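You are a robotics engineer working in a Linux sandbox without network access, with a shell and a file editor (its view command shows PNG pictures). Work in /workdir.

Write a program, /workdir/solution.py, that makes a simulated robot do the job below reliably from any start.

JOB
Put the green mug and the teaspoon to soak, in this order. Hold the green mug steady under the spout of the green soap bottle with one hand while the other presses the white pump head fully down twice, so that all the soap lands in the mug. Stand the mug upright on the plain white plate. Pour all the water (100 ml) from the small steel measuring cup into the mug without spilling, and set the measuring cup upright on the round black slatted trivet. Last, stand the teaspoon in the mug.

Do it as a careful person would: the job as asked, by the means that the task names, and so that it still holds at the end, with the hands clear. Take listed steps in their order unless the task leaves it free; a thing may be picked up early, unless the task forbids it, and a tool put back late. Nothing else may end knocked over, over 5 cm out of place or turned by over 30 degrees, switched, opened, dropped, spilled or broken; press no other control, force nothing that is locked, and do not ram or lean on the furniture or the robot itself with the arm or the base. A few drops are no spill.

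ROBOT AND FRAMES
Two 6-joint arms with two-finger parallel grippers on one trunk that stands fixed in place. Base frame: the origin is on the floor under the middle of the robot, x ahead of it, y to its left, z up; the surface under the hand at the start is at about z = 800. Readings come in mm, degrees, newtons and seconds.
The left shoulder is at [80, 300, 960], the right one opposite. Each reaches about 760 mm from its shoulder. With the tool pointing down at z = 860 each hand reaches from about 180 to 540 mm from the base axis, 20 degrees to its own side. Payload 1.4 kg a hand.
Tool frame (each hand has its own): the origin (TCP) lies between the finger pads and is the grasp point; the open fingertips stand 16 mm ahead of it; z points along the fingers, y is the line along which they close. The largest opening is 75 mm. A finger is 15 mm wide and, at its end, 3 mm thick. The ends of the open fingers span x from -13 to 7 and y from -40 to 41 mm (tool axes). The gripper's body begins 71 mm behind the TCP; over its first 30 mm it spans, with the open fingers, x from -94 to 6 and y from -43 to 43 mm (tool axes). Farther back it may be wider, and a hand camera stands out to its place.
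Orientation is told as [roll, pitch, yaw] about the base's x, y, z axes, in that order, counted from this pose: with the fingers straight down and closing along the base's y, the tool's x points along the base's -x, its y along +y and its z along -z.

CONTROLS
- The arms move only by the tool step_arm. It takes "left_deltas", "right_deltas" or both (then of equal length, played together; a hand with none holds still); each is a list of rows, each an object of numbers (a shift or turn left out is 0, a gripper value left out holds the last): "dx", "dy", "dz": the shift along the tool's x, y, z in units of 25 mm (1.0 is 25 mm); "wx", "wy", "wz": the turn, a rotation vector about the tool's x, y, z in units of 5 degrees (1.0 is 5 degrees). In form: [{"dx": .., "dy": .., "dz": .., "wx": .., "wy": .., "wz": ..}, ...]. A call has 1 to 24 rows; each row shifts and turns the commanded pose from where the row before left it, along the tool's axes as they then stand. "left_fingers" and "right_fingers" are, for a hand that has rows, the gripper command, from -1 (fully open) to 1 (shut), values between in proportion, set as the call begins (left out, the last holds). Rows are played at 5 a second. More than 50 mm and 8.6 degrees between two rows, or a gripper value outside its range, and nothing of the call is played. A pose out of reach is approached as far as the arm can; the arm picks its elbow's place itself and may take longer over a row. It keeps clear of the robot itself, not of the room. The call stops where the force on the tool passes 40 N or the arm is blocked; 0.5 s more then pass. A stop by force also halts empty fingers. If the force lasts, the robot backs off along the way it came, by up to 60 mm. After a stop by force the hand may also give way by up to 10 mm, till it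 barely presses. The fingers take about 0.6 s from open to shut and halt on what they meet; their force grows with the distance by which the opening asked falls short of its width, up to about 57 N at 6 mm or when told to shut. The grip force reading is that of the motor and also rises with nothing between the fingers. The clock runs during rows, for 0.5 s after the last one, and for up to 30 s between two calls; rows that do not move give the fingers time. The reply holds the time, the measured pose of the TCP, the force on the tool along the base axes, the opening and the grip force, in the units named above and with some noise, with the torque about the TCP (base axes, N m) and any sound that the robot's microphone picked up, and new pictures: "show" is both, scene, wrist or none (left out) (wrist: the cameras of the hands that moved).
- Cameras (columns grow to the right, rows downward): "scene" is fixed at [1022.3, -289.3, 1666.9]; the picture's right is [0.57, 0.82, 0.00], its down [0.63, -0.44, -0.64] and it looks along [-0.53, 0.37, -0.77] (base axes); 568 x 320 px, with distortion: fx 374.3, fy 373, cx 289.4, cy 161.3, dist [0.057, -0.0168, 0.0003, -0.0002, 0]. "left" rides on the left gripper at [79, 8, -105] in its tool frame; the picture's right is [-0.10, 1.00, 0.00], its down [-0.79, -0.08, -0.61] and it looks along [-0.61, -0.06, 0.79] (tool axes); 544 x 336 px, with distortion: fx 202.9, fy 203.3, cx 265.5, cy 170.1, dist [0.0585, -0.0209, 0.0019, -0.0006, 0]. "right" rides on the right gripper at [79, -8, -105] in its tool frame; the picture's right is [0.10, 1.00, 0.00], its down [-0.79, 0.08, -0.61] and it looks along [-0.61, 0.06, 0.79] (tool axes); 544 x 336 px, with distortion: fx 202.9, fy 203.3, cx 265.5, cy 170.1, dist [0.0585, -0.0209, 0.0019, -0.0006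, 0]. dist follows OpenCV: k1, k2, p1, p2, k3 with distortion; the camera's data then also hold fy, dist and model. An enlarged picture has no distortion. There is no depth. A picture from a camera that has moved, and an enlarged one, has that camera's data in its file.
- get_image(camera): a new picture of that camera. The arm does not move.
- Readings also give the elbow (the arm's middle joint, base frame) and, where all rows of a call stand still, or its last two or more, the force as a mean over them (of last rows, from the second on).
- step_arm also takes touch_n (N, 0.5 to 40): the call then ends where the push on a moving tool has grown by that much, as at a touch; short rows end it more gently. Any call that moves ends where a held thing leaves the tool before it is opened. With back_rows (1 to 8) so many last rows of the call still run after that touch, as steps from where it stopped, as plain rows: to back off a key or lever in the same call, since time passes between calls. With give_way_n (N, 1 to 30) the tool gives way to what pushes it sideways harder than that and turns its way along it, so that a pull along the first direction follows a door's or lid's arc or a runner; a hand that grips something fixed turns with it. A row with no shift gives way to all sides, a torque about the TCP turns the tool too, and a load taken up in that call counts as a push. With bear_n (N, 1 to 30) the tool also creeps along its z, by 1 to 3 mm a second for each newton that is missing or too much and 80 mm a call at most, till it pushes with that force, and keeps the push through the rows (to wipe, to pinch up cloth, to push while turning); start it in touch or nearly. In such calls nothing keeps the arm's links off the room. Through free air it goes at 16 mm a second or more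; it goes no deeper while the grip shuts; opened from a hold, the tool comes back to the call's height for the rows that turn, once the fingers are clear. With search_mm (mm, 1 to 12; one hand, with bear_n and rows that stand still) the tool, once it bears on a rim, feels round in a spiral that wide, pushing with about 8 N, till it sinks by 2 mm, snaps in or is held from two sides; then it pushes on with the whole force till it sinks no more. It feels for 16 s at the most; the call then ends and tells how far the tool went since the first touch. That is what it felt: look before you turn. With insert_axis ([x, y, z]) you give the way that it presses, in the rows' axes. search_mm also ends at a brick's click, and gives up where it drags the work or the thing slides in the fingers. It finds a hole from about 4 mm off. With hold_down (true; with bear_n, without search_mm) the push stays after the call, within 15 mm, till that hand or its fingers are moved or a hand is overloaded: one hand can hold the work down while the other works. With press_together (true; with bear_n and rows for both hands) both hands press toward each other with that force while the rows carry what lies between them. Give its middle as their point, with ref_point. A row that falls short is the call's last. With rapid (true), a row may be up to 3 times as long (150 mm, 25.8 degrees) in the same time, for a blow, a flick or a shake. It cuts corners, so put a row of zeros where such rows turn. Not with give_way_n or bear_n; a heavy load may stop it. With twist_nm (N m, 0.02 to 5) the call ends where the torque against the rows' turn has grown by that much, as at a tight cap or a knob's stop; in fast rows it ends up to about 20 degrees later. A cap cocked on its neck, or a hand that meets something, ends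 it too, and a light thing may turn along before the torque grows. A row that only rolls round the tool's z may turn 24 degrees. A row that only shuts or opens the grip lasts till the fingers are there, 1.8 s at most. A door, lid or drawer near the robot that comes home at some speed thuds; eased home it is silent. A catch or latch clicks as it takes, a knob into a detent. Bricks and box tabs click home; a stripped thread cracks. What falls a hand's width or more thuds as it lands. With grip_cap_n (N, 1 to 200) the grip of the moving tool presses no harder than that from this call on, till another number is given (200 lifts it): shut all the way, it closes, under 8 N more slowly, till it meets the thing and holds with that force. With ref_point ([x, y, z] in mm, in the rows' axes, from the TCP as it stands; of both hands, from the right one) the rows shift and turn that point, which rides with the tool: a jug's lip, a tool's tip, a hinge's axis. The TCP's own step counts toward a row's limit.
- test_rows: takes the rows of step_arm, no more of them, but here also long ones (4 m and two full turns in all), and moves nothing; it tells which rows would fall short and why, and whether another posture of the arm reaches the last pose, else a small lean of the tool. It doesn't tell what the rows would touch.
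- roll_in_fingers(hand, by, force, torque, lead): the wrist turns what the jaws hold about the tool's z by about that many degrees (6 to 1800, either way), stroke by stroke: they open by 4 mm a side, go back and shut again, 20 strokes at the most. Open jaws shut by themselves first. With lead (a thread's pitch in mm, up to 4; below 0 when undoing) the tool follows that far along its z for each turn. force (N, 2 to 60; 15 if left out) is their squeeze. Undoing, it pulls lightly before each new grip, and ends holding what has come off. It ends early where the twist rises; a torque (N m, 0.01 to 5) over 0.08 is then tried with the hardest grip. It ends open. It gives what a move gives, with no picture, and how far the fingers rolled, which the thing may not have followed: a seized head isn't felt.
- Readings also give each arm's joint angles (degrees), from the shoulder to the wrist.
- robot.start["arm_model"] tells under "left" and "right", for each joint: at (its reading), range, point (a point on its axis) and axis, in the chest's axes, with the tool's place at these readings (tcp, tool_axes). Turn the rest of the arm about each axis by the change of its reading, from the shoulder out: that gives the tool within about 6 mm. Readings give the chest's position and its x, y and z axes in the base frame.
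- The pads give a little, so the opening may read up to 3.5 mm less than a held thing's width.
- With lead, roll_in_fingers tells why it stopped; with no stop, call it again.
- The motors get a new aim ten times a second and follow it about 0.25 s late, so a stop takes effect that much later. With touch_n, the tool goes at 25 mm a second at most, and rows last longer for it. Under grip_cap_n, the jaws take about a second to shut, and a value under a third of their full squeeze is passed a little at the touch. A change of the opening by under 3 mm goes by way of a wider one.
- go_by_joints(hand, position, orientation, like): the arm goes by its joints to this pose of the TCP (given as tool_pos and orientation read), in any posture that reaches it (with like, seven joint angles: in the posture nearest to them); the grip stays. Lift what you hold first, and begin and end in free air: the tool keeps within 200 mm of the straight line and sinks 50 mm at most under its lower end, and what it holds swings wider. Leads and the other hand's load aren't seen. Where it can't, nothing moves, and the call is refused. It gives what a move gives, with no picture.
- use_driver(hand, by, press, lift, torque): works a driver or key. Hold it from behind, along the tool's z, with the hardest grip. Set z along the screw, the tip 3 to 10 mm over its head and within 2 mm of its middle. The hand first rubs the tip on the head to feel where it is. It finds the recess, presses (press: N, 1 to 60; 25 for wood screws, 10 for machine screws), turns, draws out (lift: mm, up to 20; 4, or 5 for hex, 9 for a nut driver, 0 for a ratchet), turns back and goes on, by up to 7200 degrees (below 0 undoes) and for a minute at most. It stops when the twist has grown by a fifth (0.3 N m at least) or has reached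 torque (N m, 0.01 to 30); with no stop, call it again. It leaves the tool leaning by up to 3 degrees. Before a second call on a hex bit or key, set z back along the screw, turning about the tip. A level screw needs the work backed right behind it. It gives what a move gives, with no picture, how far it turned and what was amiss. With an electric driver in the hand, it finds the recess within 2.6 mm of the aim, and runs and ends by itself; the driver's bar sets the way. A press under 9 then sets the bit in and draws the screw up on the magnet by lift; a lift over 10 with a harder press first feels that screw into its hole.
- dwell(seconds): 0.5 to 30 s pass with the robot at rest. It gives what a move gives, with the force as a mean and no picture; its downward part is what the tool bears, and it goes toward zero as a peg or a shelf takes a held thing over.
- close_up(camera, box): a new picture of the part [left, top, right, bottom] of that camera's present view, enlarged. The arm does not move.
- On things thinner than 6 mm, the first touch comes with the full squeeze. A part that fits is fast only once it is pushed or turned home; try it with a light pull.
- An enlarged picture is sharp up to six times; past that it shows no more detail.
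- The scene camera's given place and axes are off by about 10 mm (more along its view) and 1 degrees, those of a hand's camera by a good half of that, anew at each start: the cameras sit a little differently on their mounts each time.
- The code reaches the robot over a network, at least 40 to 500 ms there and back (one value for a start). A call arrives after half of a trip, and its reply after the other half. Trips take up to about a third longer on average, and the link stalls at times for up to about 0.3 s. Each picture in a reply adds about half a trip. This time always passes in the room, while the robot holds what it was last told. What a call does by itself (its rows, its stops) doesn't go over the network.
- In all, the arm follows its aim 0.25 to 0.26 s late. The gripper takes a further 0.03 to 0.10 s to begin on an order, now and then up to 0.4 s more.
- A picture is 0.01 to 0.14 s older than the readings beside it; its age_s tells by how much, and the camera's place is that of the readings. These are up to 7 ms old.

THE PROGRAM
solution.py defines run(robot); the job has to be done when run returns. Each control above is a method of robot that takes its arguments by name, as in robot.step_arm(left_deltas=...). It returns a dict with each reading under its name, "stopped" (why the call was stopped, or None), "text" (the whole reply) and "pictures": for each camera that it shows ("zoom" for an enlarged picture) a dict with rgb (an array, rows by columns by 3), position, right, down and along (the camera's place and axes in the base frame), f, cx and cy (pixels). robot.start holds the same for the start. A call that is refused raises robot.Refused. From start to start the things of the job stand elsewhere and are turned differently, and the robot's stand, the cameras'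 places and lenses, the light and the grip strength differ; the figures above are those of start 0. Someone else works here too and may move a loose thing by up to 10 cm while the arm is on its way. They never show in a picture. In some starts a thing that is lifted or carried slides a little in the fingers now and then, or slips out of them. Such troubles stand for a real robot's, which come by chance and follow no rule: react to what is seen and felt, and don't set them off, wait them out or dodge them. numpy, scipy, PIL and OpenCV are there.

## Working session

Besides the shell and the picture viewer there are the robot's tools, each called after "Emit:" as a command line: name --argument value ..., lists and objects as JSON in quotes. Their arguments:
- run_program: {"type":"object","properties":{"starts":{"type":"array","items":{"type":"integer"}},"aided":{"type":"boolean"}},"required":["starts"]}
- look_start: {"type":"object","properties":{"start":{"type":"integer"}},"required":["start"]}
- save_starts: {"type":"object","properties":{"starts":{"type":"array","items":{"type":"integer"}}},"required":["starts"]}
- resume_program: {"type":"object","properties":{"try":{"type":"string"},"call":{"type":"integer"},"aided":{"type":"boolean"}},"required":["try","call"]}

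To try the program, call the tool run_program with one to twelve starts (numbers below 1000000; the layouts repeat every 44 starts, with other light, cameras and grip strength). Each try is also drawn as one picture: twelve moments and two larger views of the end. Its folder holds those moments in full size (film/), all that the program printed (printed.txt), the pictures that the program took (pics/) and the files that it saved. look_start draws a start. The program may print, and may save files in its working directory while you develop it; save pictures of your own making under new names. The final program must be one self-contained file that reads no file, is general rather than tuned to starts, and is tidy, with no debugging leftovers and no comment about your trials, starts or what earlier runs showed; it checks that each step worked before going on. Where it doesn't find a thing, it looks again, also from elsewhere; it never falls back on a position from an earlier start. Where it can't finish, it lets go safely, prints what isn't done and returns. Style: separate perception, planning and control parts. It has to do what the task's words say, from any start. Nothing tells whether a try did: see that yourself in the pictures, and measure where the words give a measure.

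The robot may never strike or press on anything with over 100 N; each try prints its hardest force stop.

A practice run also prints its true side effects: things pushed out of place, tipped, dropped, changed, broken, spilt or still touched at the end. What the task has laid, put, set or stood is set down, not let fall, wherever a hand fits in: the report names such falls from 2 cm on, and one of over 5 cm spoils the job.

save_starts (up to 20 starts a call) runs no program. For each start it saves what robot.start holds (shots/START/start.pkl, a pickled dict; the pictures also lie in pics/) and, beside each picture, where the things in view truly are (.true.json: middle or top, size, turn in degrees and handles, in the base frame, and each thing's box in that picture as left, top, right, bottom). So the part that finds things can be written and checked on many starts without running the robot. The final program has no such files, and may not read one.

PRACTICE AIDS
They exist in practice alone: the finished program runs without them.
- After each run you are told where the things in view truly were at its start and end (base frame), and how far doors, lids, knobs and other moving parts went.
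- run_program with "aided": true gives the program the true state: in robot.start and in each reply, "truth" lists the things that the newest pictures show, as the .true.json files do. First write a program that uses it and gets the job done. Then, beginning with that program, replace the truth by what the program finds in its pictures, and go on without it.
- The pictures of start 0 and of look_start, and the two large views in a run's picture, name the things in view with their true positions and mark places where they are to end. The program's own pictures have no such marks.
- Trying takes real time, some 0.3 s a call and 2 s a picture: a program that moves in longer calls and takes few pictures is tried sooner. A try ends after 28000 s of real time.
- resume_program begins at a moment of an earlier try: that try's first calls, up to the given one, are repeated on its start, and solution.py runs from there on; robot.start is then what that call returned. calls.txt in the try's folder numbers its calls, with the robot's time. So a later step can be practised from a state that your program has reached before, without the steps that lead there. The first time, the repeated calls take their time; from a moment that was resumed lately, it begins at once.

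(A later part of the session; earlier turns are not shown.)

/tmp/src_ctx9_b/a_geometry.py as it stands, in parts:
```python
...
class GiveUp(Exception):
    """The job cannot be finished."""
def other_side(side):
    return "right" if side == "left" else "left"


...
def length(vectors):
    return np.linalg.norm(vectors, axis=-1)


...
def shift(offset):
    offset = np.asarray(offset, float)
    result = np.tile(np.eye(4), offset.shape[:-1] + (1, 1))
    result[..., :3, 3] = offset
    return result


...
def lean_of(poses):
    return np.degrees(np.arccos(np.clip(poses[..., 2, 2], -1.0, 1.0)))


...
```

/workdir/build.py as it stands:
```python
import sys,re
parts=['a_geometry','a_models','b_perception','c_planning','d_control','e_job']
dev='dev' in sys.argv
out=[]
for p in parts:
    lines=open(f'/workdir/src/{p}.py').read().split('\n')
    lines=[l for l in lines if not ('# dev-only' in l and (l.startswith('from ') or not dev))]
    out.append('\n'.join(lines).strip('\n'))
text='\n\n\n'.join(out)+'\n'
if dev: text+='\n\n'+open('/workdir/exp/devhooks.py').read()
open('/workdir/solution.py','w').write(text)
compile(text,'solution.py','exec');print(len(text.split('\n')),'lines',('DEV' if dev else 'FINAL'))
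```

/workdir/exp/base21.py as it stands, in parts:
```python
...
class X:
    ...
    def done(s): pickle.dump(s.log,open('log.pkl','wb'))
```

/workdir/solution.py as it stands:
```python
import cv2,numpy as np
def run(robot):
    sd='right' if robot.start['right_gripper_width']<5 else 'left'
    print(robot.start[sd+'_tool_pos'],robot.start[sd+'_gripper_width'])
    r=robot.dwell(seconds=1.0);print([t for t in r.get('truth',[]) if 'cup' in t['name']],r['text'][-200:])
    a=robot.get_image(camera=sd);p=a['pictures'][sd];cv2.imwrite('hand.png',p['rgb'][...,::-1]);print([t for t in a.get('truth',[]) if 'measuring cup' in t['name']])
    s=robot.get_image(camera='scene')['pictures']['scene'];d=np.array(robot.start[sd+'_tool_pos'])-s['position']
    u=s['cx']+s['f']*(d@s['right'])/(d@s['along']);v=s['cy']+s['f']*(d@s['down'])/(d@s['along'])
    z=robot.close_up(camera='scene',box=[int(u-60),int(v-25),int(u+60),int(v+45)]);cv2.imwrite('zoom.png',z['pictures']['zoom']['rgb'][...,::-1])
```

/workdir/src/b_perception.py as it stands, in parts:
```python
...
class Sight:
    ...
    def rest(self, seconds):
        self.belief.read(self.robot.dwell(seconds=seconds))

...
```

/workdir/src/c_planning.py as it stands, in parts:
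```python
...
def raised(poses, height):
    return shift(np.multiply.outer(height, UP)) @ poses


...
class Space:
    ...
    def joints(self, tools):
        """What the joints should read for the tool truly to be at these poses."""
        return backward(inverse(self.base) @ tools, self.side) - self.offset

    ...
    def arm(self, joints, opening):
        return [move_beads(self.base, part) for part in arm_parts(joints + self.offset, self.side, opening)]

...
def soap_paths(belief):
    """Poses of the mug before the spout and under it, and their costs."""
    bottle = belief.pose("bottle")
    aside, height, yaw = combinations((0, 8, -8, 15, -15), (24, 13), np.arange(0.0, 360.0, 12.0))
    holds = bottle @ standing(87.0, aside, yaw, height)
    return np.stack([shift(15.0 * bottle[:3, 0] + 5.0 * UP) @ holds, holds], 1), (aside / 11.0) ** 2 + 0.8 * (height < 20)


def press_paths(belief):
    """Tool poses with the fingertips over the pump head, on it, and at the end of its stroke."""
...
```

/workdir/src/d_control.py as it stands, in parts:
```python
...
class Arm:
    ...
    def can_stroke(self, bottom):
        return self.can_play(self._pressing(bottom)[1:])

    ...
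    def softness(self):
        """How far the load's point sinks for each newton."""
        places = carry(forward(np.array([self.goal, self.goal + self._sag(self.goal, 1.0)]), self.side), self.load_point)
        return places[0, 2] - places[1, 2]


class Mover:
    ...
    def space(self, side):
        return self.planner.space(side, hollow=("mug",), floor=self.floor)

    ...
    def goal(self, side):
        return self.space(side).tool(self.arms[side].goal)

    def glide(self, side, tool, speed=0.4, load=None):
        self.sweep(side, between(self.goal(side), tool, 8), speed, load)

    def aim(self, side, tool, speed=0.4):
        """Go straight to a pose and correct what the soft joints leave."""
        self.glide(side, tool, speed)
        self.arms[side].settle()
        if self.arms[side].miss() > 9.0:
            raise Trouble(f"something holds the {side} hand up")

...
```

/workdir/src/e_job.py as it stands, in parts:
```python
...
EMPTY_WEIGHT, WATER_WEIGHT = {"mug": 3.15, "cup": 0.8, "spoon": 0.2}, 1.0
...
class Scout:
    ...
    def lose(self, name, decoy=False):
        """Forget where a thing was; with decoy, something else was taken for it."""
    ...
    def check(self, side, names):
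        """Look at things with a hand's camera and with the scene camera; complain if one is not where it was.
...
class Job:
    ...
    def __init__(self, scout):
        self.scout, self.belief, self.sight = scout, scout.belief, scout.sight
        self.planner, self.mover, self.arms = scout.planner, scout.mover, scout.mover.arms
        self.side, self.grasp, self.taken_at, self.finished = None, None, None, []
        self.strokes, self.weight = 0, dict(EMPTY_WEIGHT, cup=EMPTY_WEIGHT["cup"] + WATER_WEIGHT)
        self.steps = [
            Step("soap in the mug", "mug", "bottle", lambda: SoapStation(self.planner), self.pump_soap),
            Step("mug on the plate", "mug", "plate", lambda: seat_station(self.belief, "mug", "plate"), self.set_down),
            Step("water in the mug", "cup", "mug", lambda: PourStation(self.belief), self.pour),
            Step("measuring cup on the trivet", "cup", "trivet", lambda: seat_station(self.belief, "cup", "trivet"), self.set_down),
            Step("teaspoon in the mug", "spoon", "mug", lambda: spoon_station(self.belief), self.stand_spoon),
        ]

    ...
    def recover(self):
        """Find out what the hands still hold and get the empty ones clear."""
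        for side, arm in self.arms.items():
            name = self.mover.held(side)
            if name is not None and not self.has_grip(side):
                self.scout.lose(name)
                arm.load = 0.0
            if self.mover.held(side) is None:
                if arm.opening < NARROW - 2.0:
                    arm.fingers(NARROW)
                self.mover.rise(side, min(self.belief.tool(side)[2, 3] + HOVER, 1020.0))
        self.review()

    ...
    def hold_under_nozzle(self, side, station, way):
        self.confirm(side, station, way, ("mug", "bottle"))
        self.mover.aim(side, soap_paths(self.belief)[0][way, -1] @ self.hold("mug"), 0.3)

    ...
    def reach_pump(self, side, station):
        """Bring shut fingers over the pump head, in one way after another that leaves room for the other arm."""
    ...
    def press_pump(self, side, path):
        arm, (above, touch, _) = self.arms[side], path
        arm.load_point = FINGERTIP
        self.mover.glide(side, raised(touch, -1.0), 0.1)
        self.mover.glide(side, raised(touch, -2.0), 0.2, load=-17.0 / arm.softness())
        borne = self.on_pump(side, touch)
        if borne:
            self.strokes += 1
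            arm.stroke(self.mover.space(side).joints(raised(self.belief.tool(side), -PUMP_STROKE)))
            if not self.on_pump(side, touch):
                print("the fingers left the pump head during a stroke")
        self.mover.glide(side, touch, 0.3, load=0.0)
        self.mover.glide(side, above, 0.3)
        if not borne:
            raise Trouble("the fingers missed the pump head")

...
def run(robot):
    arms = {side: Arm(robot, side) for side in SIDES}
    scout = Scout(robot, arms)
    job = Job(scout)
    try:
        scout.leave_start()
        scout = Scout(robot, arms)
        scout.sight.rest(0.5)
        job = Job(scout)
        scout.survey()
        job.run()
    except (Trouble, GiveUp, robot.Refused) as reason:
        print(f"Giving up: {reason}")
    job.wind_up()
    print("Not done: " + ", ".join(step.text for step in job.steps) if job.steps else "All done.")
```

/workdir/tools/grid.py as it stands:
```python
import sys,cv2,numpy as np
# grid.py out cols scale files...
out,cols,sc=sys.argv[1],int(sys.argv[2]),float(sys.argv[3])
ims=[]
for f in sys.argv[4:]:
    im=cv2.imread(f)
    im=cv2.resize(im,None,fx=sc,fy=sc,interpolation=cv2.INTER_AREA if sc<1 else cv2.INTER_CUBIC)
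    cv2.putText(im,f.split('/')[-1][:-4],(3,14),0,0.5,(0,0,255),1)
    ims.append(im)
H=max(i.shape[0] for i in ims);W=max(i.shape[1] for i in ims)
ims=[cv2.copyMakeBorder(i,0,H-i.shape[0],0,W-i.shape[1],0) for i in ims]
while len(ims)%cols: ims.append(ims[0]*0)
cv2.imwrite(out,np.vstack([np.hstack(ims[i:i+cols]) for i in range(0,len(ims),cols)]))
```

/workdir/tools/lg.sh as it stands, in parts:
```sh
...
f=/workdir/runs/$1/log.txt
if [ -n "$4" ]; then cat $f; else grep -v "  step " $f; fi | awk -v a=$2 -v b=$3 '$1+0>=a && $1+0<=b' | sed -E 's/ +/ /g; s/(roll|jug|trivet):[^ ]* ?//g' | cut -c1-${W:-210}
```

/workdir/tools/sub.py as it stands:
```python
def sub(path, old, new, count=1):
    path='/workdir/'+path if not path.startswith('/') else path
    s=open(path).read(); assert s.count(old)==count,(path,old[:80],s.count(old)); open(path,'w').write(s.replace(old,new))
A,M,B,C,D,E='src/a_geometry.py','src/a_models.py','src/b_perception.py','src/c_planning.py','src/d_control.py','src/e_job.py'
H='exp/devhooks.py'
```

```bash
cd /workdir; python3 build.py dev >/dev/null; grep -v "  step \|spatula" runs/041_start122/log.txt | awk '$1+0>=495 && $1+0<=740' | grep -v "view " | sed -E 's/ +/ /g' | cut -c1-130 | head -50; echo; grep -B3 "TROUBLE the mug has been\|TROUBLE the mug needs" runs/041_start137/log.txt | sed -E 's/ +/ /g; s/(roll|jug|trivet):[^ ]* ?//g' | cut -c1-150
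```

```text
 507.0 look_at [860.7 -43. 800. ]
 507.0 route right 1 m26 gaps [35.1 60. ] to [-39. -33.7 100.5 68.2 2.9 2.9]
 512.4 route left 1 m26 gaps [60. 60.] to [-12.4 41.9 59.7 34.5 -36.6 -30.9]
 518.7 look_at [860.7 -43. 800. ]
 518.7 route left 1 m26 gaps [60. 60.] to [-21.8 41.9 58.1 35.9 -21.8 -20. ]
 523.0 route left 1 m26 gaps [60. 60.] to [ 39. -33.7 100.5 68.2 -2.9 -2.9]
 529.0 find scene spoon True 0.57/1.0 err[ 155 -404 0] y90 tilt 0/0
 529.0 look_at [ 756.4 -180.5 800. ]
 529.0 route right 2 m26 gaps [60. 60.] to [ 35.8 41.3 61.1 38.2 -19.5 -20.9]
 543.8 look_at [ 756.4 -180.4 800. ]
 543.8 route right 1 m26 gaps [60. 35.6] to [ 31.7 37.6 78.3 21.9 -17.3 -16.9]
 548.1 look_at [ 756.4 -180.5 800. ]
 548.1 route right 2 m26 gaps [35.9 60. ] to [-8.1 35.6 53.3 53.3 33.1 40.5]
 557.4 route right 1 m26 gaps [60. 60.] to [-39. -33.7 100.5 68.2 2.9 2.9]
 562.5 find scene spoon True 0.58/1.0 err[ 144 -407 0] y-97 tilt 0/0
 562.5 look_at [ 650.9 -179.6 800. ]
 562.5 route right 1 m26 gaps [60. 32.] to [ 4.8 21.8 107.2 5.4 -8. -5.4]
 573.6 look_at [ 650.9 -179.6 800. ]
 573.6 route right 1 m26 gaps [32. 28.] to [ 9.7 21. 105.8 7.9 -21.4 -18.7]
 578.3 find right spoon False 0.29/1.0 err[ 144 -407 0] y-97 tilt 0/0
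 578.3 route right 1 m26 gaps [28. 60.] to [-39. -33.7 100.5 68.2 2.9 2.9]
 584.1 find scene spoon True 0.53/1.0 err[ 155 -405 0] y-99 tilt 0/0
 584.1 look_at [ 662.9 -177.3 800. ]
 584.1 route left 2 m26 gaps [60. 26.9] to [-32.7 54.5 65.7 5.1 0.5 1.5]
 599.6 look_at [ 662.9 -177.3 800. ]
 599.6 route left 2 m26 gaps [26.3 60. ] to [ 39. -33.7 100.5 68.2 -2.9 -2.9]
 608.7 route right 1 m26 gaps [60. 31.9] to [-16.4 36. 74. 72.4 53.2 98.2]
 615.6 look_at [ 662.9 -177.2 800. ]
 615.6 route right 1 m26 gaps [30.4 41. ] to [ 17.5 26.2 62.3 59.7 -8.8 -11.7]
 623.0 route right 1 m26 gaps [40.8 60. ] to [-39. -33.7 100.5 68.2 2.9 2.9]
 628.1 find scene spoon False 0.47/1.0 
 628.1 look_at [ 665. -175. 800.]
 628.1 route left 2 m26 gaps [60. 25.1] to [-39.1 55.9 57.2 21.6 29.8 27.3]
 643.4 find left spoon True 0.50/1.0 err[ 243 -511 0] y179 tilt 0/0
 643.4 route left 2 m26 gaps [24.5 60. ] to [ 39. -33.7 100.5 68.2 -2.9 -2.9]
 653.1 find scene spoon True 0.56/1.0 err[ 155 -404 0] y90 tilt 0/0
 653.1 TROUBLE no hand gets at the spoon
 653.1 RECOVER 85
 653.1 look_at [ 756.4 -180.1 800. ]
 653.1 route right 2 m26 gaps [60. 51.] to [ 30.6 42.6 63.4 25. -24.7 -18.8]
 668.1 look_at [ 756.4 -180. 800. ]
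 668.1 route right 2 m26 gaps [50.4 35. ] to [ 12. 41.8 46. 57. -17.1 -21.6]
 675.2 look_at [ 756.4 -180.1 800. ]
 675.2 route right 2 m26 gaps [34.8 30.8] to [ 34.7 47.2 71.6 15.8 -32.8 -27.7]
 682.5 route right 2 m26 gaps [31.5 60. ] to [-39. -33.7 100.5 68.2 2.9 2.9]
 691.0 find scene spoon False 0.47/1.0 
 691.0 look_at [ 755. -180. 800.]
 691.0 route left 1 m26 gaps [60. 60.] to [-23.5 36.3 62.5 32.6 -15. -11.9]
 702.7 find left spoon False 0.37/1.0 
 702.7 look_at [ 825. -335. 800.]

 106.8 view 13 right mug:?-0.22/0.5/0,?0.14/0.4/15 cup:0.58/1.0/1 
 106.8 find scene mug True 0.84/0.8 err[0 1 0] y0 tilt 0/0
 106.8 view 14 scene bottle:0.65/1.0/0 plate:0.93/0.6/0 mug:F-0.47/0.8/0,F-0.30/0.8/1,0.86/0.8/0,0.86/0.8/0 cup:0.76/1.0/0 spoon:0.69/1.0/0 
 106.8 TROUBLE the mug has been moved
--
 150.5 find right mug True 0.83/0.6 err[11 36 0] y-166 tilt 0/0
 150.5 view 22 right bottle:0.51/0.9/0 mug:F0.24/0.7/3,?0.49/0.7/6,?0.40/0.7/12 spoon:?0.29/0.5/1 ['mug']
 150.5 view 23 scene bottle:0.70/0.6/0 plate:0.94/0.6/0 mug:0.77/1.0/0 cup:0.77/1.0/0 spoon:0.80/1.0/0 ['mug']
 150.5 TROUBLE the mug has been moved
--
 365.4 view 60 left bottle:0.75/0.5/6 plate:0.74/0.9/2 mug:0.53/0.8/0 
 365.4 view 61 scene bottle:0.60/1.0/0 plate:0.95/0.8/0 mug:?0.37/0.6/1,?0.43/0.6/0 cup:?0.76/0.4/0,?0.76/0.4/0 spoon:0.76/1.0/0 
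 365.4 check left {'mug': True, 'bottle': True} | mug err[1 5 0] y0 tilt 21/22 | bottle err[ 2 0 -1] y0 tilt 0/0
 365.4 TROUBLE the mug needs another way
--
 476.1 find left mug True 0.80/0.9 err[1 5 1] y0 tilt 0/0
 476.1 view 78 left bottle:0.70/0.4/0 plate:?-0.93/0.3/0 mug:F0.26/1.0/2,?0.51/1.0/7,0.69/0.9/0,0.69/0.9/0 cup:0.67/1.0/0 spoon:0.68/0.8/0 
 476.1 view 79 scene bottle:0.68/0.5/0 mug:0.82/0.8/0 cup:0.78/0.8/0 spoon:0.73/1.0/0 
 476.1 TROUBLE the mug has been moved
```

```bash
cd /workdir; grep -v "  step \|spatula" runs/041_start122/log.txt | awk '$1+0<=125' | grep "spoon" | sed -E 's/ +/ /g; s/(roll|jug|trivet|bottle|plate|mug|cup):[^ ]* ?//g' | cut -c1-130 | head -40;  grep -v "  step \|spatula" runs/041_start122/log.txt | awk '$1+0>=702 && $1+0<=760' | grep "spoon" | sed -E 's/ +/ /g; s/(roll|jug|trivet|bottle|plate|mug|cup):[^ ]* ?//g' | cut -c1-130 | head; cd runs/041_start122; python3 ../../tools/grid.py /workdir/view/a.png 2 0.6 v011.jpg table.png v085.jpg v005.jpg; sed -n '/^class Sight/,$p' /workdir/src/b_perception.py | wc -l
```

```text
 38.6 find scene spoon True 0.58/1.0 err[ 147 -412 0] y-97 tilt 0/0
 64.6 view 4 left spoon:0.57/1.0/0,-,- 
 103.4 find right spoon True 0.52/0.9 err[ 249 -299 8] y-120 tilt 11/0
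 103.4 view 10 right spoon:F0.05/1.0/0,F0.05/1.0/0,0.80/0.9/2 
 109.6 find scene spoon True 0.56/1.0 err[ 140 -407 0] y90 tilt 0/0
 109.6 view 11 scene spoon:F-0.22/1.0/4,F-0.30/1.0/0,0.53/1.0/0 
 109.6 have spoon [ 741.2 -183.1] -177 True err[ 140 -407 0] y90 tilt 0/0
 702.7 find left spoon False 0.37/1.0 
 715.3 find right spoon True 0.68/0.5 err[101 42 0] y-93 tilt 0/0
 727.4 find left spoon True 0.86/0.9 err[-2 -2 0] y0 tilt 0/0
 727.4 view 91 left spoon:F0.00/0.8/2,F-0.03/0.8/2,0.85/0.9/0 
 734.0 view 92 scene spoon:?0.88/0.3/0,?0.89/0.3/0 
 734.0 TROUBLE no hand gets at the spoon
 747.1 view 93 left spoon:?0.88/0.4/0,?0.89/0.4/0 
 747.1 view 94 scene spoon:?0.86/0.3/0,?0.86/0.3/0 
 747.1 check left {'spoon': None} | spoon err[-2 -2 0] y0 tilt 0/0
 750.8 PICK spoon left 8 [4.2 6.4 inf] [-3. -0. -0.]
230
```

View /workdir/view/a.png

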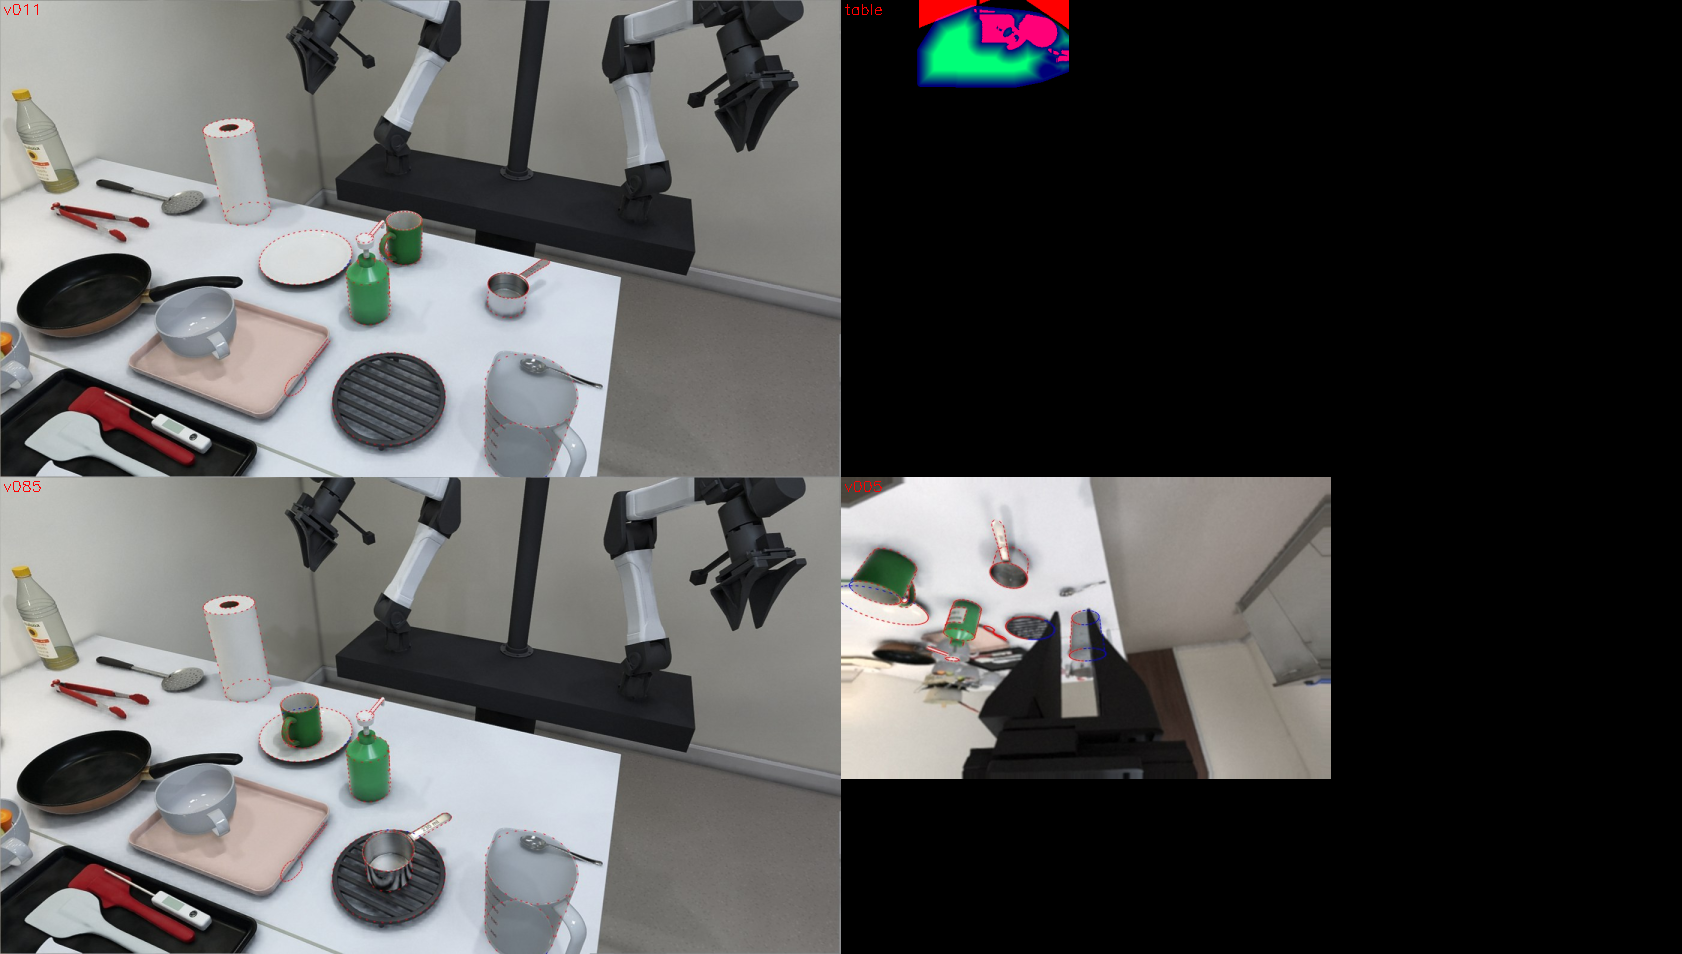

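```bash
cd /workdir; sed -n '/^class Table/,$p' src/b_perception.py
```

```text
class Table:
    """A map of the table within reach: where it is, where it is bare, and where something unknown lies."""

    STEP, CLUTTER_HEIGHT, SPECK_AREA = 5.0, 150.0, 750.0
    CORNER = np.array([100.0, -950.0])
    GRID = CORNER + STEP * np.moveaxis(np.mgrid[:170, :380], 0, -1)
    IN_REACH = shoulder_distance(GRID) < 880.0

    def __init__(self):
        self.inside = self.IN_REACH
        self._room = np.zeros(self.inside.shape, np.float32)
        self._clutter = np.full(self.inside.shape, 999.0, np.float32)

    def survey(self, view, eye, shading):
        """Map it from a view in which the known things and the arms have been hidden; shadows lie under some beads."""
        cells = view.cells(view.pixels(carry(eye, np.dstack([self.GRID, np.full(self.inside.shape, TABLE_Z)]))))
        known, colour = np.isfinite(view.cover[cells]), view.rgb[cells].astype(float) + 1.0
        plain = (view.cues[cells][..., PLAIN] > 128) & ~known
        light = colour.mean(-1)
        top = np.median(colour[plain & (light >= np.percentile(light[plain], 75))], axis=0)
        ratio = colour / top
        alike = plain & (ratio.min(-1) > 0.68) & (ratio.min(-1) > 0.9 * ratio.max(-1))
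        count, labels = cv2.connectedComponents(np.uint8(self._grow(alike, -6.0)), connectivity=4)
        bright = np.bincount(labels[ratio.min(-1) > 0.88], minlength=count)[1:]
        bare = self._grow(np.isin(labels, 1 + np.flatnonzero(bright > 0.1 * bright.max())), 6.0)
        hull = cv2.fillConvexPoly(np.zeros(bare.shape, np.uint8), cv2.convexHull(cv2.findNonZero(np.uint8(bare))), 1) > 0
        shaded = np.zeros(hull.shape, bool)
        shaded[self._cells(shading)] = True
        strange = self._grow(hull, -15.0) & ~alike & ~self._grow(known, 20.0) & ~self._grow(shaded, 45.0)
        labels = cv2.connectedComponents(np.uint8(self._grow(self._grow(strange, -6.0), 6.0)))[1]
        strange = (labels > 0) & (np.bincount(labels.ravel())[labels] * self.STEP ** 2 > self.SPECK_AREA) | view.blank[cells]
        self.inside = self._grow(hull, 15.0) & self.IN_REACH
        self._clutter = self._distance(strange & (np.cumsum(bare, axis=0) * self.STEP > 60.0))
        self._room = self._distance(~hull | strange)

    def _distance(self, mask):
        return np.minimum(cv2.distanceTransform(np.uint8(~mask), cv2.DIST_L2, 5), 200.0) * self.STEP

    def _grow(self, mask, by):
        return self._distance(mask) <= by if by > 0 else self._distance(~mask) > -by

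    def _cells(self, points):
        index = np.int32((points[..., :2] - self.CORNER) / self.STEP + 0.5)
        return tuple(np.clip(index[..., i], 0, self.inside.shape[i] - 1) for i in (0, 1))

    def spots(self, near=None, within=np.inf):
        return self.GRID[self.inside & (True if near is None else length(self.GRID - near[:2]) < within)]

    def room(self, points):
        """How far these points lie from the table's edge and from unknown things."""
        return self._room[self._cells(points)]

    def clutter_distance(self, points):
        return np.hypot(self._clutter[self._cells(points)], np.maximum(points[..., 2] - TABLE_Z - self.CLUTTER_HEIGHT, 0.0))


class Sight:
    """Takes pictures, finds the things in them and keeps the belief up to date."""

    ORDER = ("bottle", "trivet", "plate", "mug", "roll", "jug", "cup", "spoon")
    FIT = {"mug": 0.45, "cup": 0.42, "spoon": 0.38, "bottle": 0.42, "plate": 0.25, "trivet": 0.55, "roll": 0.33, "jug": 0.33}
    FIRST_FIT = {"mug": 0.5, "cup": 0.55, "spoon": 0.5, "bottle": 0.45, "plate": 0.45, "trivet": 0.7, "roll": 0.55, "jug": 0.62}
    SLID_FIT = {"mug": 0.52, "cup": 0.55, "spoon": 0.62}
    WORK_RADIUS, PICKING_REACH, TOO_NEAR = 530.0, 740.0, 115.0
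    DETAIL = {"mug": 0.45, "cup": 0.45, "spoon": 0.62, "bottle": 0.42}
    YAWS = np.arange(0.0, 360.0, 4.0)
    GRAZING = np.tan(np.radians(24.0))

    def __init__(self, robot, belief):
        self.robot, self.belief = robot, belief
        self.table, self.rng = Table(), np.random.default_rng(0)
        self.turn_votes, self.decoys = {}, {name: [] for name in SOLIDS}

    def rest(self, seconds):
        self.belief.read(self.robot.dwell(seconds=seconds))

    def hand_view(self, side):
        self.rest(0.5)
        return View(side, [self.robot.get_image(camera=side)["pictures"][side]])

    def _zoom(self, centre, part):
        """An enlarged part of the scene camera's picture."""
        size = np.array(self.robot.start["pictures"]["scene"]["rgb"].shape[1::-1])
        corner = np.clip(np.asarray(centre) - part / 2.0, 0.0, 1.0 - part)
        box = [int(round(n)) for n in np.r_[corner * size, (corner + part) * size]]
        return self.robot.close_up(camera="scene", box=box)["pictures"]["zoom"]

    def overview(self):
        return View("scene", [self._zoom((u, v), 0.4) for u in (0.2, 0.5, 0.8) for v in (0.2, 0.5, 0.8)])

    def scene_view(self, point, reach):
        """The scene camera's view of what lies within some reach of a point."""
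        picture, inside = self.robot.start["pictures"]["scene"], carry(inverse(self.belief.camera("scene")), point)
        size, scale = np.array(picture["rgb"].shape[1::-1]), picture["f"] / inside[2]
        centre = (inside[:2] * scale + (picture["cx"], picture["cy"])) / size
        return View("scene", [self._zoom(centre, float(np.clip(2.0 * reach * scale / size[1], 0.2, 0.5)))])

    def _match(self, view, outline, function):
        pose, jacobian = self.belief.linearise(function)
        spread = jacobian @ self.belief.spread @ jacobian.T + 1e-6 * np.eye(6)
        return match(view, outline, pose, spread, self.rng), jacobian

    def _hide(self, view, without=()):
        eye = inverse(self.belief.camera(view.camera))
        view.hide([move_beads(eye, part) for part in self.belief.parts(without)])
        return eye

    def _hide_others(self, view, name):
        return self._hide(view, (name, "plate", "trivet"))

    def _outline(self, name):
        held = name in self.belief.holder
        return Outline.of(name, turned=name not in self.turn_votes, on_table=not held and on_table(self.belief.pose(name)), held=held)

    def _match_thing(self, view, name):
        self._hide_others(view, name)
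        return self._match(view, self._outline(name), lambda x: inverse(self.belief.camera(view.camera, x)) @ self.belief.pose(name, x))

    def see_fingers(self, view):
        """Learn how a hand's camera sits on its mount from the fingers in its picture."""
        belief, side = self.belief, view.camera
        view.hide([])
        found, jacobian = self._match(view, Outline.of_fingers(belief.opening[side]),
                                      lambda x: inverse(belief.camera(side, x)) @ belief.tool(side, x))
        if found.fit > 0.6:
            belief.absorb(jacobian, found)
        return found.fit > 0.6

    def see(self, view, name, shifted=None, fits=FIT):
        """Look for a thing where it is believed to be: True, False, or None if the view can't tell.

        With shifted, it may lie off by about that much.
        """
        if shifted is not None:
            spread = self.belief.spread.copy()
            self.belief.shake(name, shifted)
            verdict = self.see(view, name, fits=fits)
            self.belief.spread = self.belief.spread if verdict else spread
            return verdict
        belief = self.belief
        expected = self._hide_others(view, name) @ belief.pose(name)
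        detail = view.f / max(expected[2, 3], 1.0) / self.DETAIL.get(name, 0.35)
        if view.judge(self._outline(name), expected[None], 1.5)[1][0] < 0.25 or detail < 0.7:
            return None
        found, jacobian = self._match_thing(view, name)
        self.last = found  # dev-only
        if found.share < (0.3 if name in belief.holder else 0.4):
            return None
        if found.fit < fits[name] or found.surprise > 25.0:
            gone = found.fit < 0.6 * self.FIT[name] or found.surprise > 25.0
            return False if gone and detail > 1.0 and found.share > 0.6 and expected[2, 3] > self.TOO_NEAR else None
        belief.absorb(jacobian, found)
        if name in self.turn_votes:
            self._vote_on_turn(view, name)
        return True

    def _vote_on_turn(self, view, name):
        """Add up over views where a thing's handle or spout points, till one way stands out."""
        belief = self.belief
        poses = inverse(belief.camera(view.camera)) @ belief.pose(name) @ turn("z", self.YAWS)
        blur = np.clip(1.5 * view.f / poses[0, 2, 3], 1.5, 3.0)
        votes = self.turn_votes[name] = self.turn_votes[name] + evidence(*view.judge(Outline.of(name, body=False), poses, blur))
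        best = self.YAWS[votes.argmax()]
        if votes.max() > max(votes[np.abs(wrap(self.YAWS - best)) > 25.0].max(), 0.0) + 0.3:
            del self.turn_votes[name]
            belief.define(name, lambda x: belief.local(name, x) @ turn("z", best), [0, 0, 0, 0, 0, 4.0])
            self.see(view, name)

    def track(self, view, name, steady=False):
        """Like see, but follow a thing that has slid in the fingers or been moved on the table, unless it is steady."""
        belief = self.belief
        if steady:
            return self.see(view, name) or None
        if name in belief.holder:
            return (self.see(view, name, [1.5, 0.5, 1.5, 1.0, 2.0, 1.0])
                    or self.see(view, name, [7.0, 1.5, 7.0, 3.0, 10.0, 3.0], self.SLID_FIT))
        place, turns = belief.pose(name)[:3, 3], bool(MARKS[name][1])
        verdict = self.see(view, name, [0.6, 0.6, 0.0, 0.0, 0.0, 0.6 * turns])
        if verdict or self._grazing(view, place):
            return verdict or None
        if self.see(view, name, [6.0, 6.0, 1.0, 0.5, 0.5, 6.0 * turns], self.FIRST_FIT | self.SLID_FIT):
            return True
        spots = self.table.spots(place, 135.0)
        return None if verdict is None else self.find(view, name, spots[~self._grazing(view, spots)])

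    def _grazing(self, view, places):
        """Whether a view meets the table at too flat an angle at these places."""
        eye = self.belief.camera(view.camera)[:3, 3]
        return eye[2] - TABLE_Z < self.GRAZING * length(places[..., :2] - eye[:2])

    def track_all(self, view, names=ORDER, steady=()):
        return {name: self.track(view, name, name in steady) for name in self.ORDER if name in names and name in self.belief.anchor}

    def choose_hold(self, views, name, poses, doubt):
        """Take the one among these poses in the tool's frame that a held thing shows."""
        belief, merits = self.belief, []
        for pose in poses:
            belief.hold(name, belief.holder[name], pose, doubt)
            found = [self._match_thing(view, name)[0] for view in views]
            merits.append(sum(evidence(one.fit, one.share) - 0.006 * one.surprise for one in found))
        self.results = merits  # dev-only
        belief.hold(name, belief.holder[name], poses[int(np.argmax(merits))], doubt)
        for view in views:
            self.see(view, name)

    def spoon_stands(self, view):
        """Whether the spoon's handle shows over the rim of the mug."""
        mug = self._hide(view, ("mug", "plate")) @ self.belief.pose("mug")
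        outline = Outline(marks([(0, 0, -22), (0, 0, 38)], 14, 2.6).astype(np.float32), None)
        around, skew, lean = (grid.ravel() for grid in np.mgrid[:360:3.0, -30:31:15.0, 14:39:6.0])
        poses = mug @ turn("z", around) @ shift([MUG_RADIUS - 6.0, 0.0, MUG_HEIGHT]) @ turn("z", skew) @ turn("y", lean)
        spread = np.diag(np.square([1.5, 1.5, 0.1, 3.0, 3.0, 0.1]))
        best = poses[peaks(poses[:, :3, 3], evidence(*view.judge(outline, poses, 1.5)), 5.0, 6)]
        found = max((match(view, outline, pose, spread, self.rng) for pose in best), key=lambda one: evidence(one.fit, one.share))
        self.last, self.best = found, best  # dev-only
        return found.fit > 0.55 and found.share > 0.7

    def _ground(self, points):
        """How high over the table a thing would rest at these places."""
        heights = np.zeros(points.shape[:-1])
        for name in PROFILES.keys() & self.belief.anchor.keys():
            heights = np.maximum(heights, np.interp(length((points - self.belief.pose(name)[:3, 3])[..., :2]), *PROFILES[name], right=0.0))
        return heights

    def _resting(self, name, spots, yaws):
        poses = standing(spots[..., 0], spots[..., 1], yaws).reshape(-1, 4, 4)
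        if name in CARRIED:
            near, far = (self._ground(carry(poses, [along, 0.0, 0.0])) for along in (0.0, 110.0 * (name == "spoon")))
            poses = poses @ shift(np.outer(near, UP)) @ turn("y", np.degrees(np.arctan2(near - far, 110.0)))
        return poses

    def _candidates(self, view, name, spots):
        """The best poses among these spots: first by the round body alone, then in every turn."""
        eye = self._hide_others(view, name)
        poses = eye @ self._resting(name, spots, 0.0)
        blur = np.clip(3.0 * view.f / np.median(length(poses[:, :3, 3])), 1.5, 5.0)
        fit, share = view.judge(Outline.of(name, turned=False), poses, blur)
        merit = np.where(share > 0.3, np.sqrt(share) * (fit + 0.5), -9.0)
        spots = spots[peaks(spots, merit, *((6.0, 250) if name == "spoon" else (15.0, 20)))]
        poses = self._resting(name, spots[:, None], self.YAWS if MARKS[name][1] else np.zeros(1))
        merit = evidence(*view.judge(Outline.of(name), eye @ poses, blur))
        poses = poses[peaks(carry(poses, [60.0, 0, 0]), merit, 15.0, 6)]
        spread = np.diag(np.square([4.0, 4.0, 4.0, 1.0, 1.0, 3.0]))
        return [(pose, match(view, Outline.of(name), eye @ pose, spread, self.rng)) for pose in poses]

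    def find(self, view, name, spots):
        """Search these spots for a thing; if it is there, the belief has it from now on."""
        belief = self.belief
        for other in set(belief.anchor) - set(belief.holder) - {name}:
            stacked = {name, other} & set(CARRIED) and {name, other} & set(PROFILES)
            if SOLIDS[other].drums and not stacked:
                room = SOLIDS[other].drums[0][0] + (SOLIDS[name].drums[0][0] if SOLIDS[name].drums else 15.0)
                spots = spots[length(spots - belief.pose(other)[:2, 3]) > room - 12.0]
        if not len(spots):
            return False
        pose, found = max(self._candidates(view, name, spots), key=lambda pair: evidence(pair[1].fit, pair[1].share))
        self.last = self.first = found  # dev-only
        if found.fit < self.FIRST_FIT[name] or found.share < 0.4:
            return False
        rocking = 1.0 + 8.0 * (name == "spoon" and not on_table(pose))
        belief.place(name, pose @ twist(found.step * [1, 1, 0, 0, 0, 1]),
                     [25.0, 25.0, 0.3 * rocking, 0.3 * rocking, 0.3 * rocking, 8.0 if name == "spoon" else 0.1])
        if name in CORES:
            self.turn_votes[name] = np.zeros(len(self.YAWS))
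        self.see(view, name)
        return True

    def likely_spots(self, name):
        """The things of the job stand round the bottle; where a look-alike was found, the thing is not."""
        if name == "roll":
            return self.table.GRID[self.table.IN_REACH]
        known = "bottle" in self.belief.anchor
        spots = self.table.spots(self.belief.pose("bottle")[:3, 3], self.WORK_RADIUS) if known else self.table.spots()
        for decoy in self.decoys[name]:
            spots = spots[length(spots - decoy[:2]) > 45.0]
        return spots[shoulder_distance(spots) < self.PICKING_REACH] if name in CARRIED else spots

    def find_missing(self, view, names):
        """Search a view for those of the things that are not known yet."""
        for name in self.ORDER:
            if name in names and name not in self.belief.anchor:
                self.find(view, name, self.likely_spots(name))

    def map_table(self, view):
        things = [move_beads(self.belief.pose(name), SOLIDS[name].filled()) for name in CARRIED if name in self.belief.anchor]
        self.table.survey(view, self._hide(view), np.vstack(things + [np.zeros((0, 4))]))
```

```bash
cd /workdir; python3 - <<'E'
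import re,glob,numpy as np,collections
R=collections.defaultdict(list)
for f in sorted(glob.glob('runs/03[5-9]_*/log.txt')+glob.glob('runs/041_*/log.txt')):
    for l in open(f):
        m=re.search(r'find (\w+) (\w+) True ([\d.]+)/([\d.]+) err\[(.*?)\]',l)
        if m:
            e=np.linalg.norm([float(x) for x in m[5].split()][:2]);R[m[2],'scene' if m[1]=='scene' else 'hand',e<40].append((float(m[3]),float(m[4]),f[5:17].strip('/l'),l.split()[0]))
for k in sorted(R):
    v=np.array([x[:2] for x in R[k]]);print(k,len(v),'fit',np.percentile(v[:,0],[0,5,25,50,100]).round(2),'' if k[2] else collections.Counter(x[2] for x in R[k]).most_common(8))
for k in (('spoon','scene',False),('spoon','hand',False)): print(k,sorted((x[0],x[1]) for x in R[k])[-10:])
print(sorted(R['spoon','scene',True])[:8]);print(sorted(R['spoon','hand',True])[:8])
E
```

```text
('bottle', 'hand', np.True_) 1 fit [0.7 0.7 0.7 0.7 0.7] 
('bottle', 'scene', np.True_) 124 fit [0.47 0.5  0.57 0.64 0.76] 
('cup', 'hand', np.False_) 26 fit [0.55 0.57 0.6  0.64 0.86] [('036_start99', 15), ('039_start124', 11)]
('cup', 'scene', np.True_) 81 fit [0.69 0.72 0.78 0.82 0.91] 
('mug', 'hand', np.False_) 4 fit [0.51 0.51 0.52 0.54 0.58] [('039_start123', 4)]
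('mug', 'hand', np.True_) 7 fit [0.71 0.71 0.73 0.74 0.83] 
('mug', 'scene', np.False_) 10 fit [0.7  0.7  0.73 0.74 0.96] [('038_start119', 2), ('036_start106', 1), ('036_start99', 1), ('037_start99', 1), ('038_start106', 1), ('039_start123', 1), ('039_start127', 1), ('041_start123', 1)]
('mug', 'scene', np.True_) 138 fit [0.51 0.57 0.72 0.8  0.95] 
('plate', 'scene', np.False_) 1 fit [0.91 0.91 0.91 0.91 0.91] [('041_start138', 1)]
('plate', 'scene', np.True_) 71 fit [0.58 0.8  0.91 0.93 0.97] 
('spoon', 'hand', np.False_) 6 fit [0.5  0.5  0.51 0.52 0.68] [('041_start122', 4), ('038_start117', 1), ('039_start122', 1)]
('spoon', 'hand', np.True_) 8 fit [0.64 0.64 0.65 0.69 0.86] 
('spoon', 'scene', np.False_) 9 fit [0.53 0.53 0.56 0.56 0.59] [('041_start122', 7), ('039_start122', 2)]
('spoon', 'scene', np.True_) 87 fit [0.61 0.66 0.73 0.76 0.93] 
('trivet', 'scene', np.True_) 144 fit [0.94 0.96 0.97 0.97 0.97] 
('spoon', 'scene', False) [(0.53, 1.0), (0.53, 1.0), (0.56, 0.6), (0.56, 1.0), (0.56, 1.0), (0.57, 1.0), (0.58, 1.0), (0.58, 1.0), (0.59, 1.0)]
('spoon', 'hand', False) [(0.5, 1.0), (0.51, 1.0), (0.52, 0.9), (0.52, 0.9), (0.55, 0.6), (0.68, 0.5)]
[(0.61, 0.9, '035_start43', '664.0'), (0.65, 1.0, '036_start106', '33.6'), (0.66, 1.0, '035_start37', '471.0'), (0.66, 1.0, '036_start97', '34.8'), (0.66, 1.0, '038_start63', '693.2'), (0.66, 1.0, '039_start123', '34.8'), (0.67, 1.0, '036_start97', '434.4'), (0.67, 1.0, '038_start106', '29.2')]
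[(0.64, 0.8, '035_start34', '483.0'), (0.64, 1.0, '035_start40', '55.0'), (0.65, 0.7, '035_start42', '616.9'), (0.67, 0.9, '038_start117', '596.4'), (0.71, 0.9, '041_start135', '69.0'), (0.83, 0.6, '041_start135', '767.2'), (0.84, 0.6, '035_start41', '483.9'), (0.86, 0.9, '041_start122', '727.4')]
```

```bash
cd /workdir; PYTHONPATH=tools:$PYTHONPATH python3 - <<'E'
from sub import *
sub(B,'FIRST_FIT = {"mug": 0.5, "cup": 0.55, "spoon": 0.5,','FIRST_FIT = {"mug": 0.5, "cup": 0.55, "spoon": 0.6,')
sub(E,'''                self.scout.lose(name)
                arm.load = 0.0
''','''                self.scout.lose(name)
                arm.load = 0.0
                if self.weight[name] > EMPTY_WEIGHT[name]:
                    self.doubts.append(f"the {name} fell with the water in it, so some may have been spilt")
''')
sub(E,'''        self.side, self.grasp, self.taken_at, self.finished = None, None, None, []
''','''        self.side, self.grasp, self.taken_at, self.finished, self.doubts = None, None, None, [], []
''')
sub(E,'''                print("the fingers left the pump head during a stroke")
''','''                self.doubts.append("the fingers left the pump head during a stroke, so it may not have gone fully down")
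''')
sub(E,'''    print("Not done: " + ", ".join(step.text for step in job.steps) if job.steps else "All done.")''',
'''    print("Not done: " + ", ".join(step.text for step in job.steps) if job.steps else "All steps done.")
    for doubt in job.doubts:
        print(f"In doubt: {doubt}")''')
E
python3 build.py dev; cat >> solution.py <<'E'

def _pump(self, side, station, way):
    presser = other_side(side)
    self.hold_under_nozzle(side, station, way)
    self.scout.check(side, ("mug", "bottle"))
    presses = self.reach_pump(presser, station())
    press = next(presses)
    before, under = soap_paths(self.belief)[0][way]
    d=(before-under)[:3,3]*[1,1,0];d*=55/length(d)
    self.mover.glide(side, shift(d) @ self.mover.goal(side), 0.3)
    while self.strokes < 10:
        for height in (20.0, 9.0)[self.strokes>1:]:
            self.scout.check(presser, ("bottle",))
            self.mover.aim(presser, raised(press_paths(self.belief)[0][press, 1], height), 0.3)
        path = press_paths(self.belief)[0][press]
        if self.arms[presser].can_stroke(self.mover.space(presser).joints(path[-1])):
            self.press_pump(presser, path)
        else:
            press = next(presses)
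    print('strokes',self.strokes,'tilt %d'%(180-lean_of(path[1])),'soft %.1f'%self.arms[presser].softness(),self.doubts)
    self.sight.rest(3.0)
    raise GiveUp('test over')
Job.pump_soap=_pump
Job.wind_up=lambda s:s.steps.clear()
E
```

```text
2479 lines DEV
```

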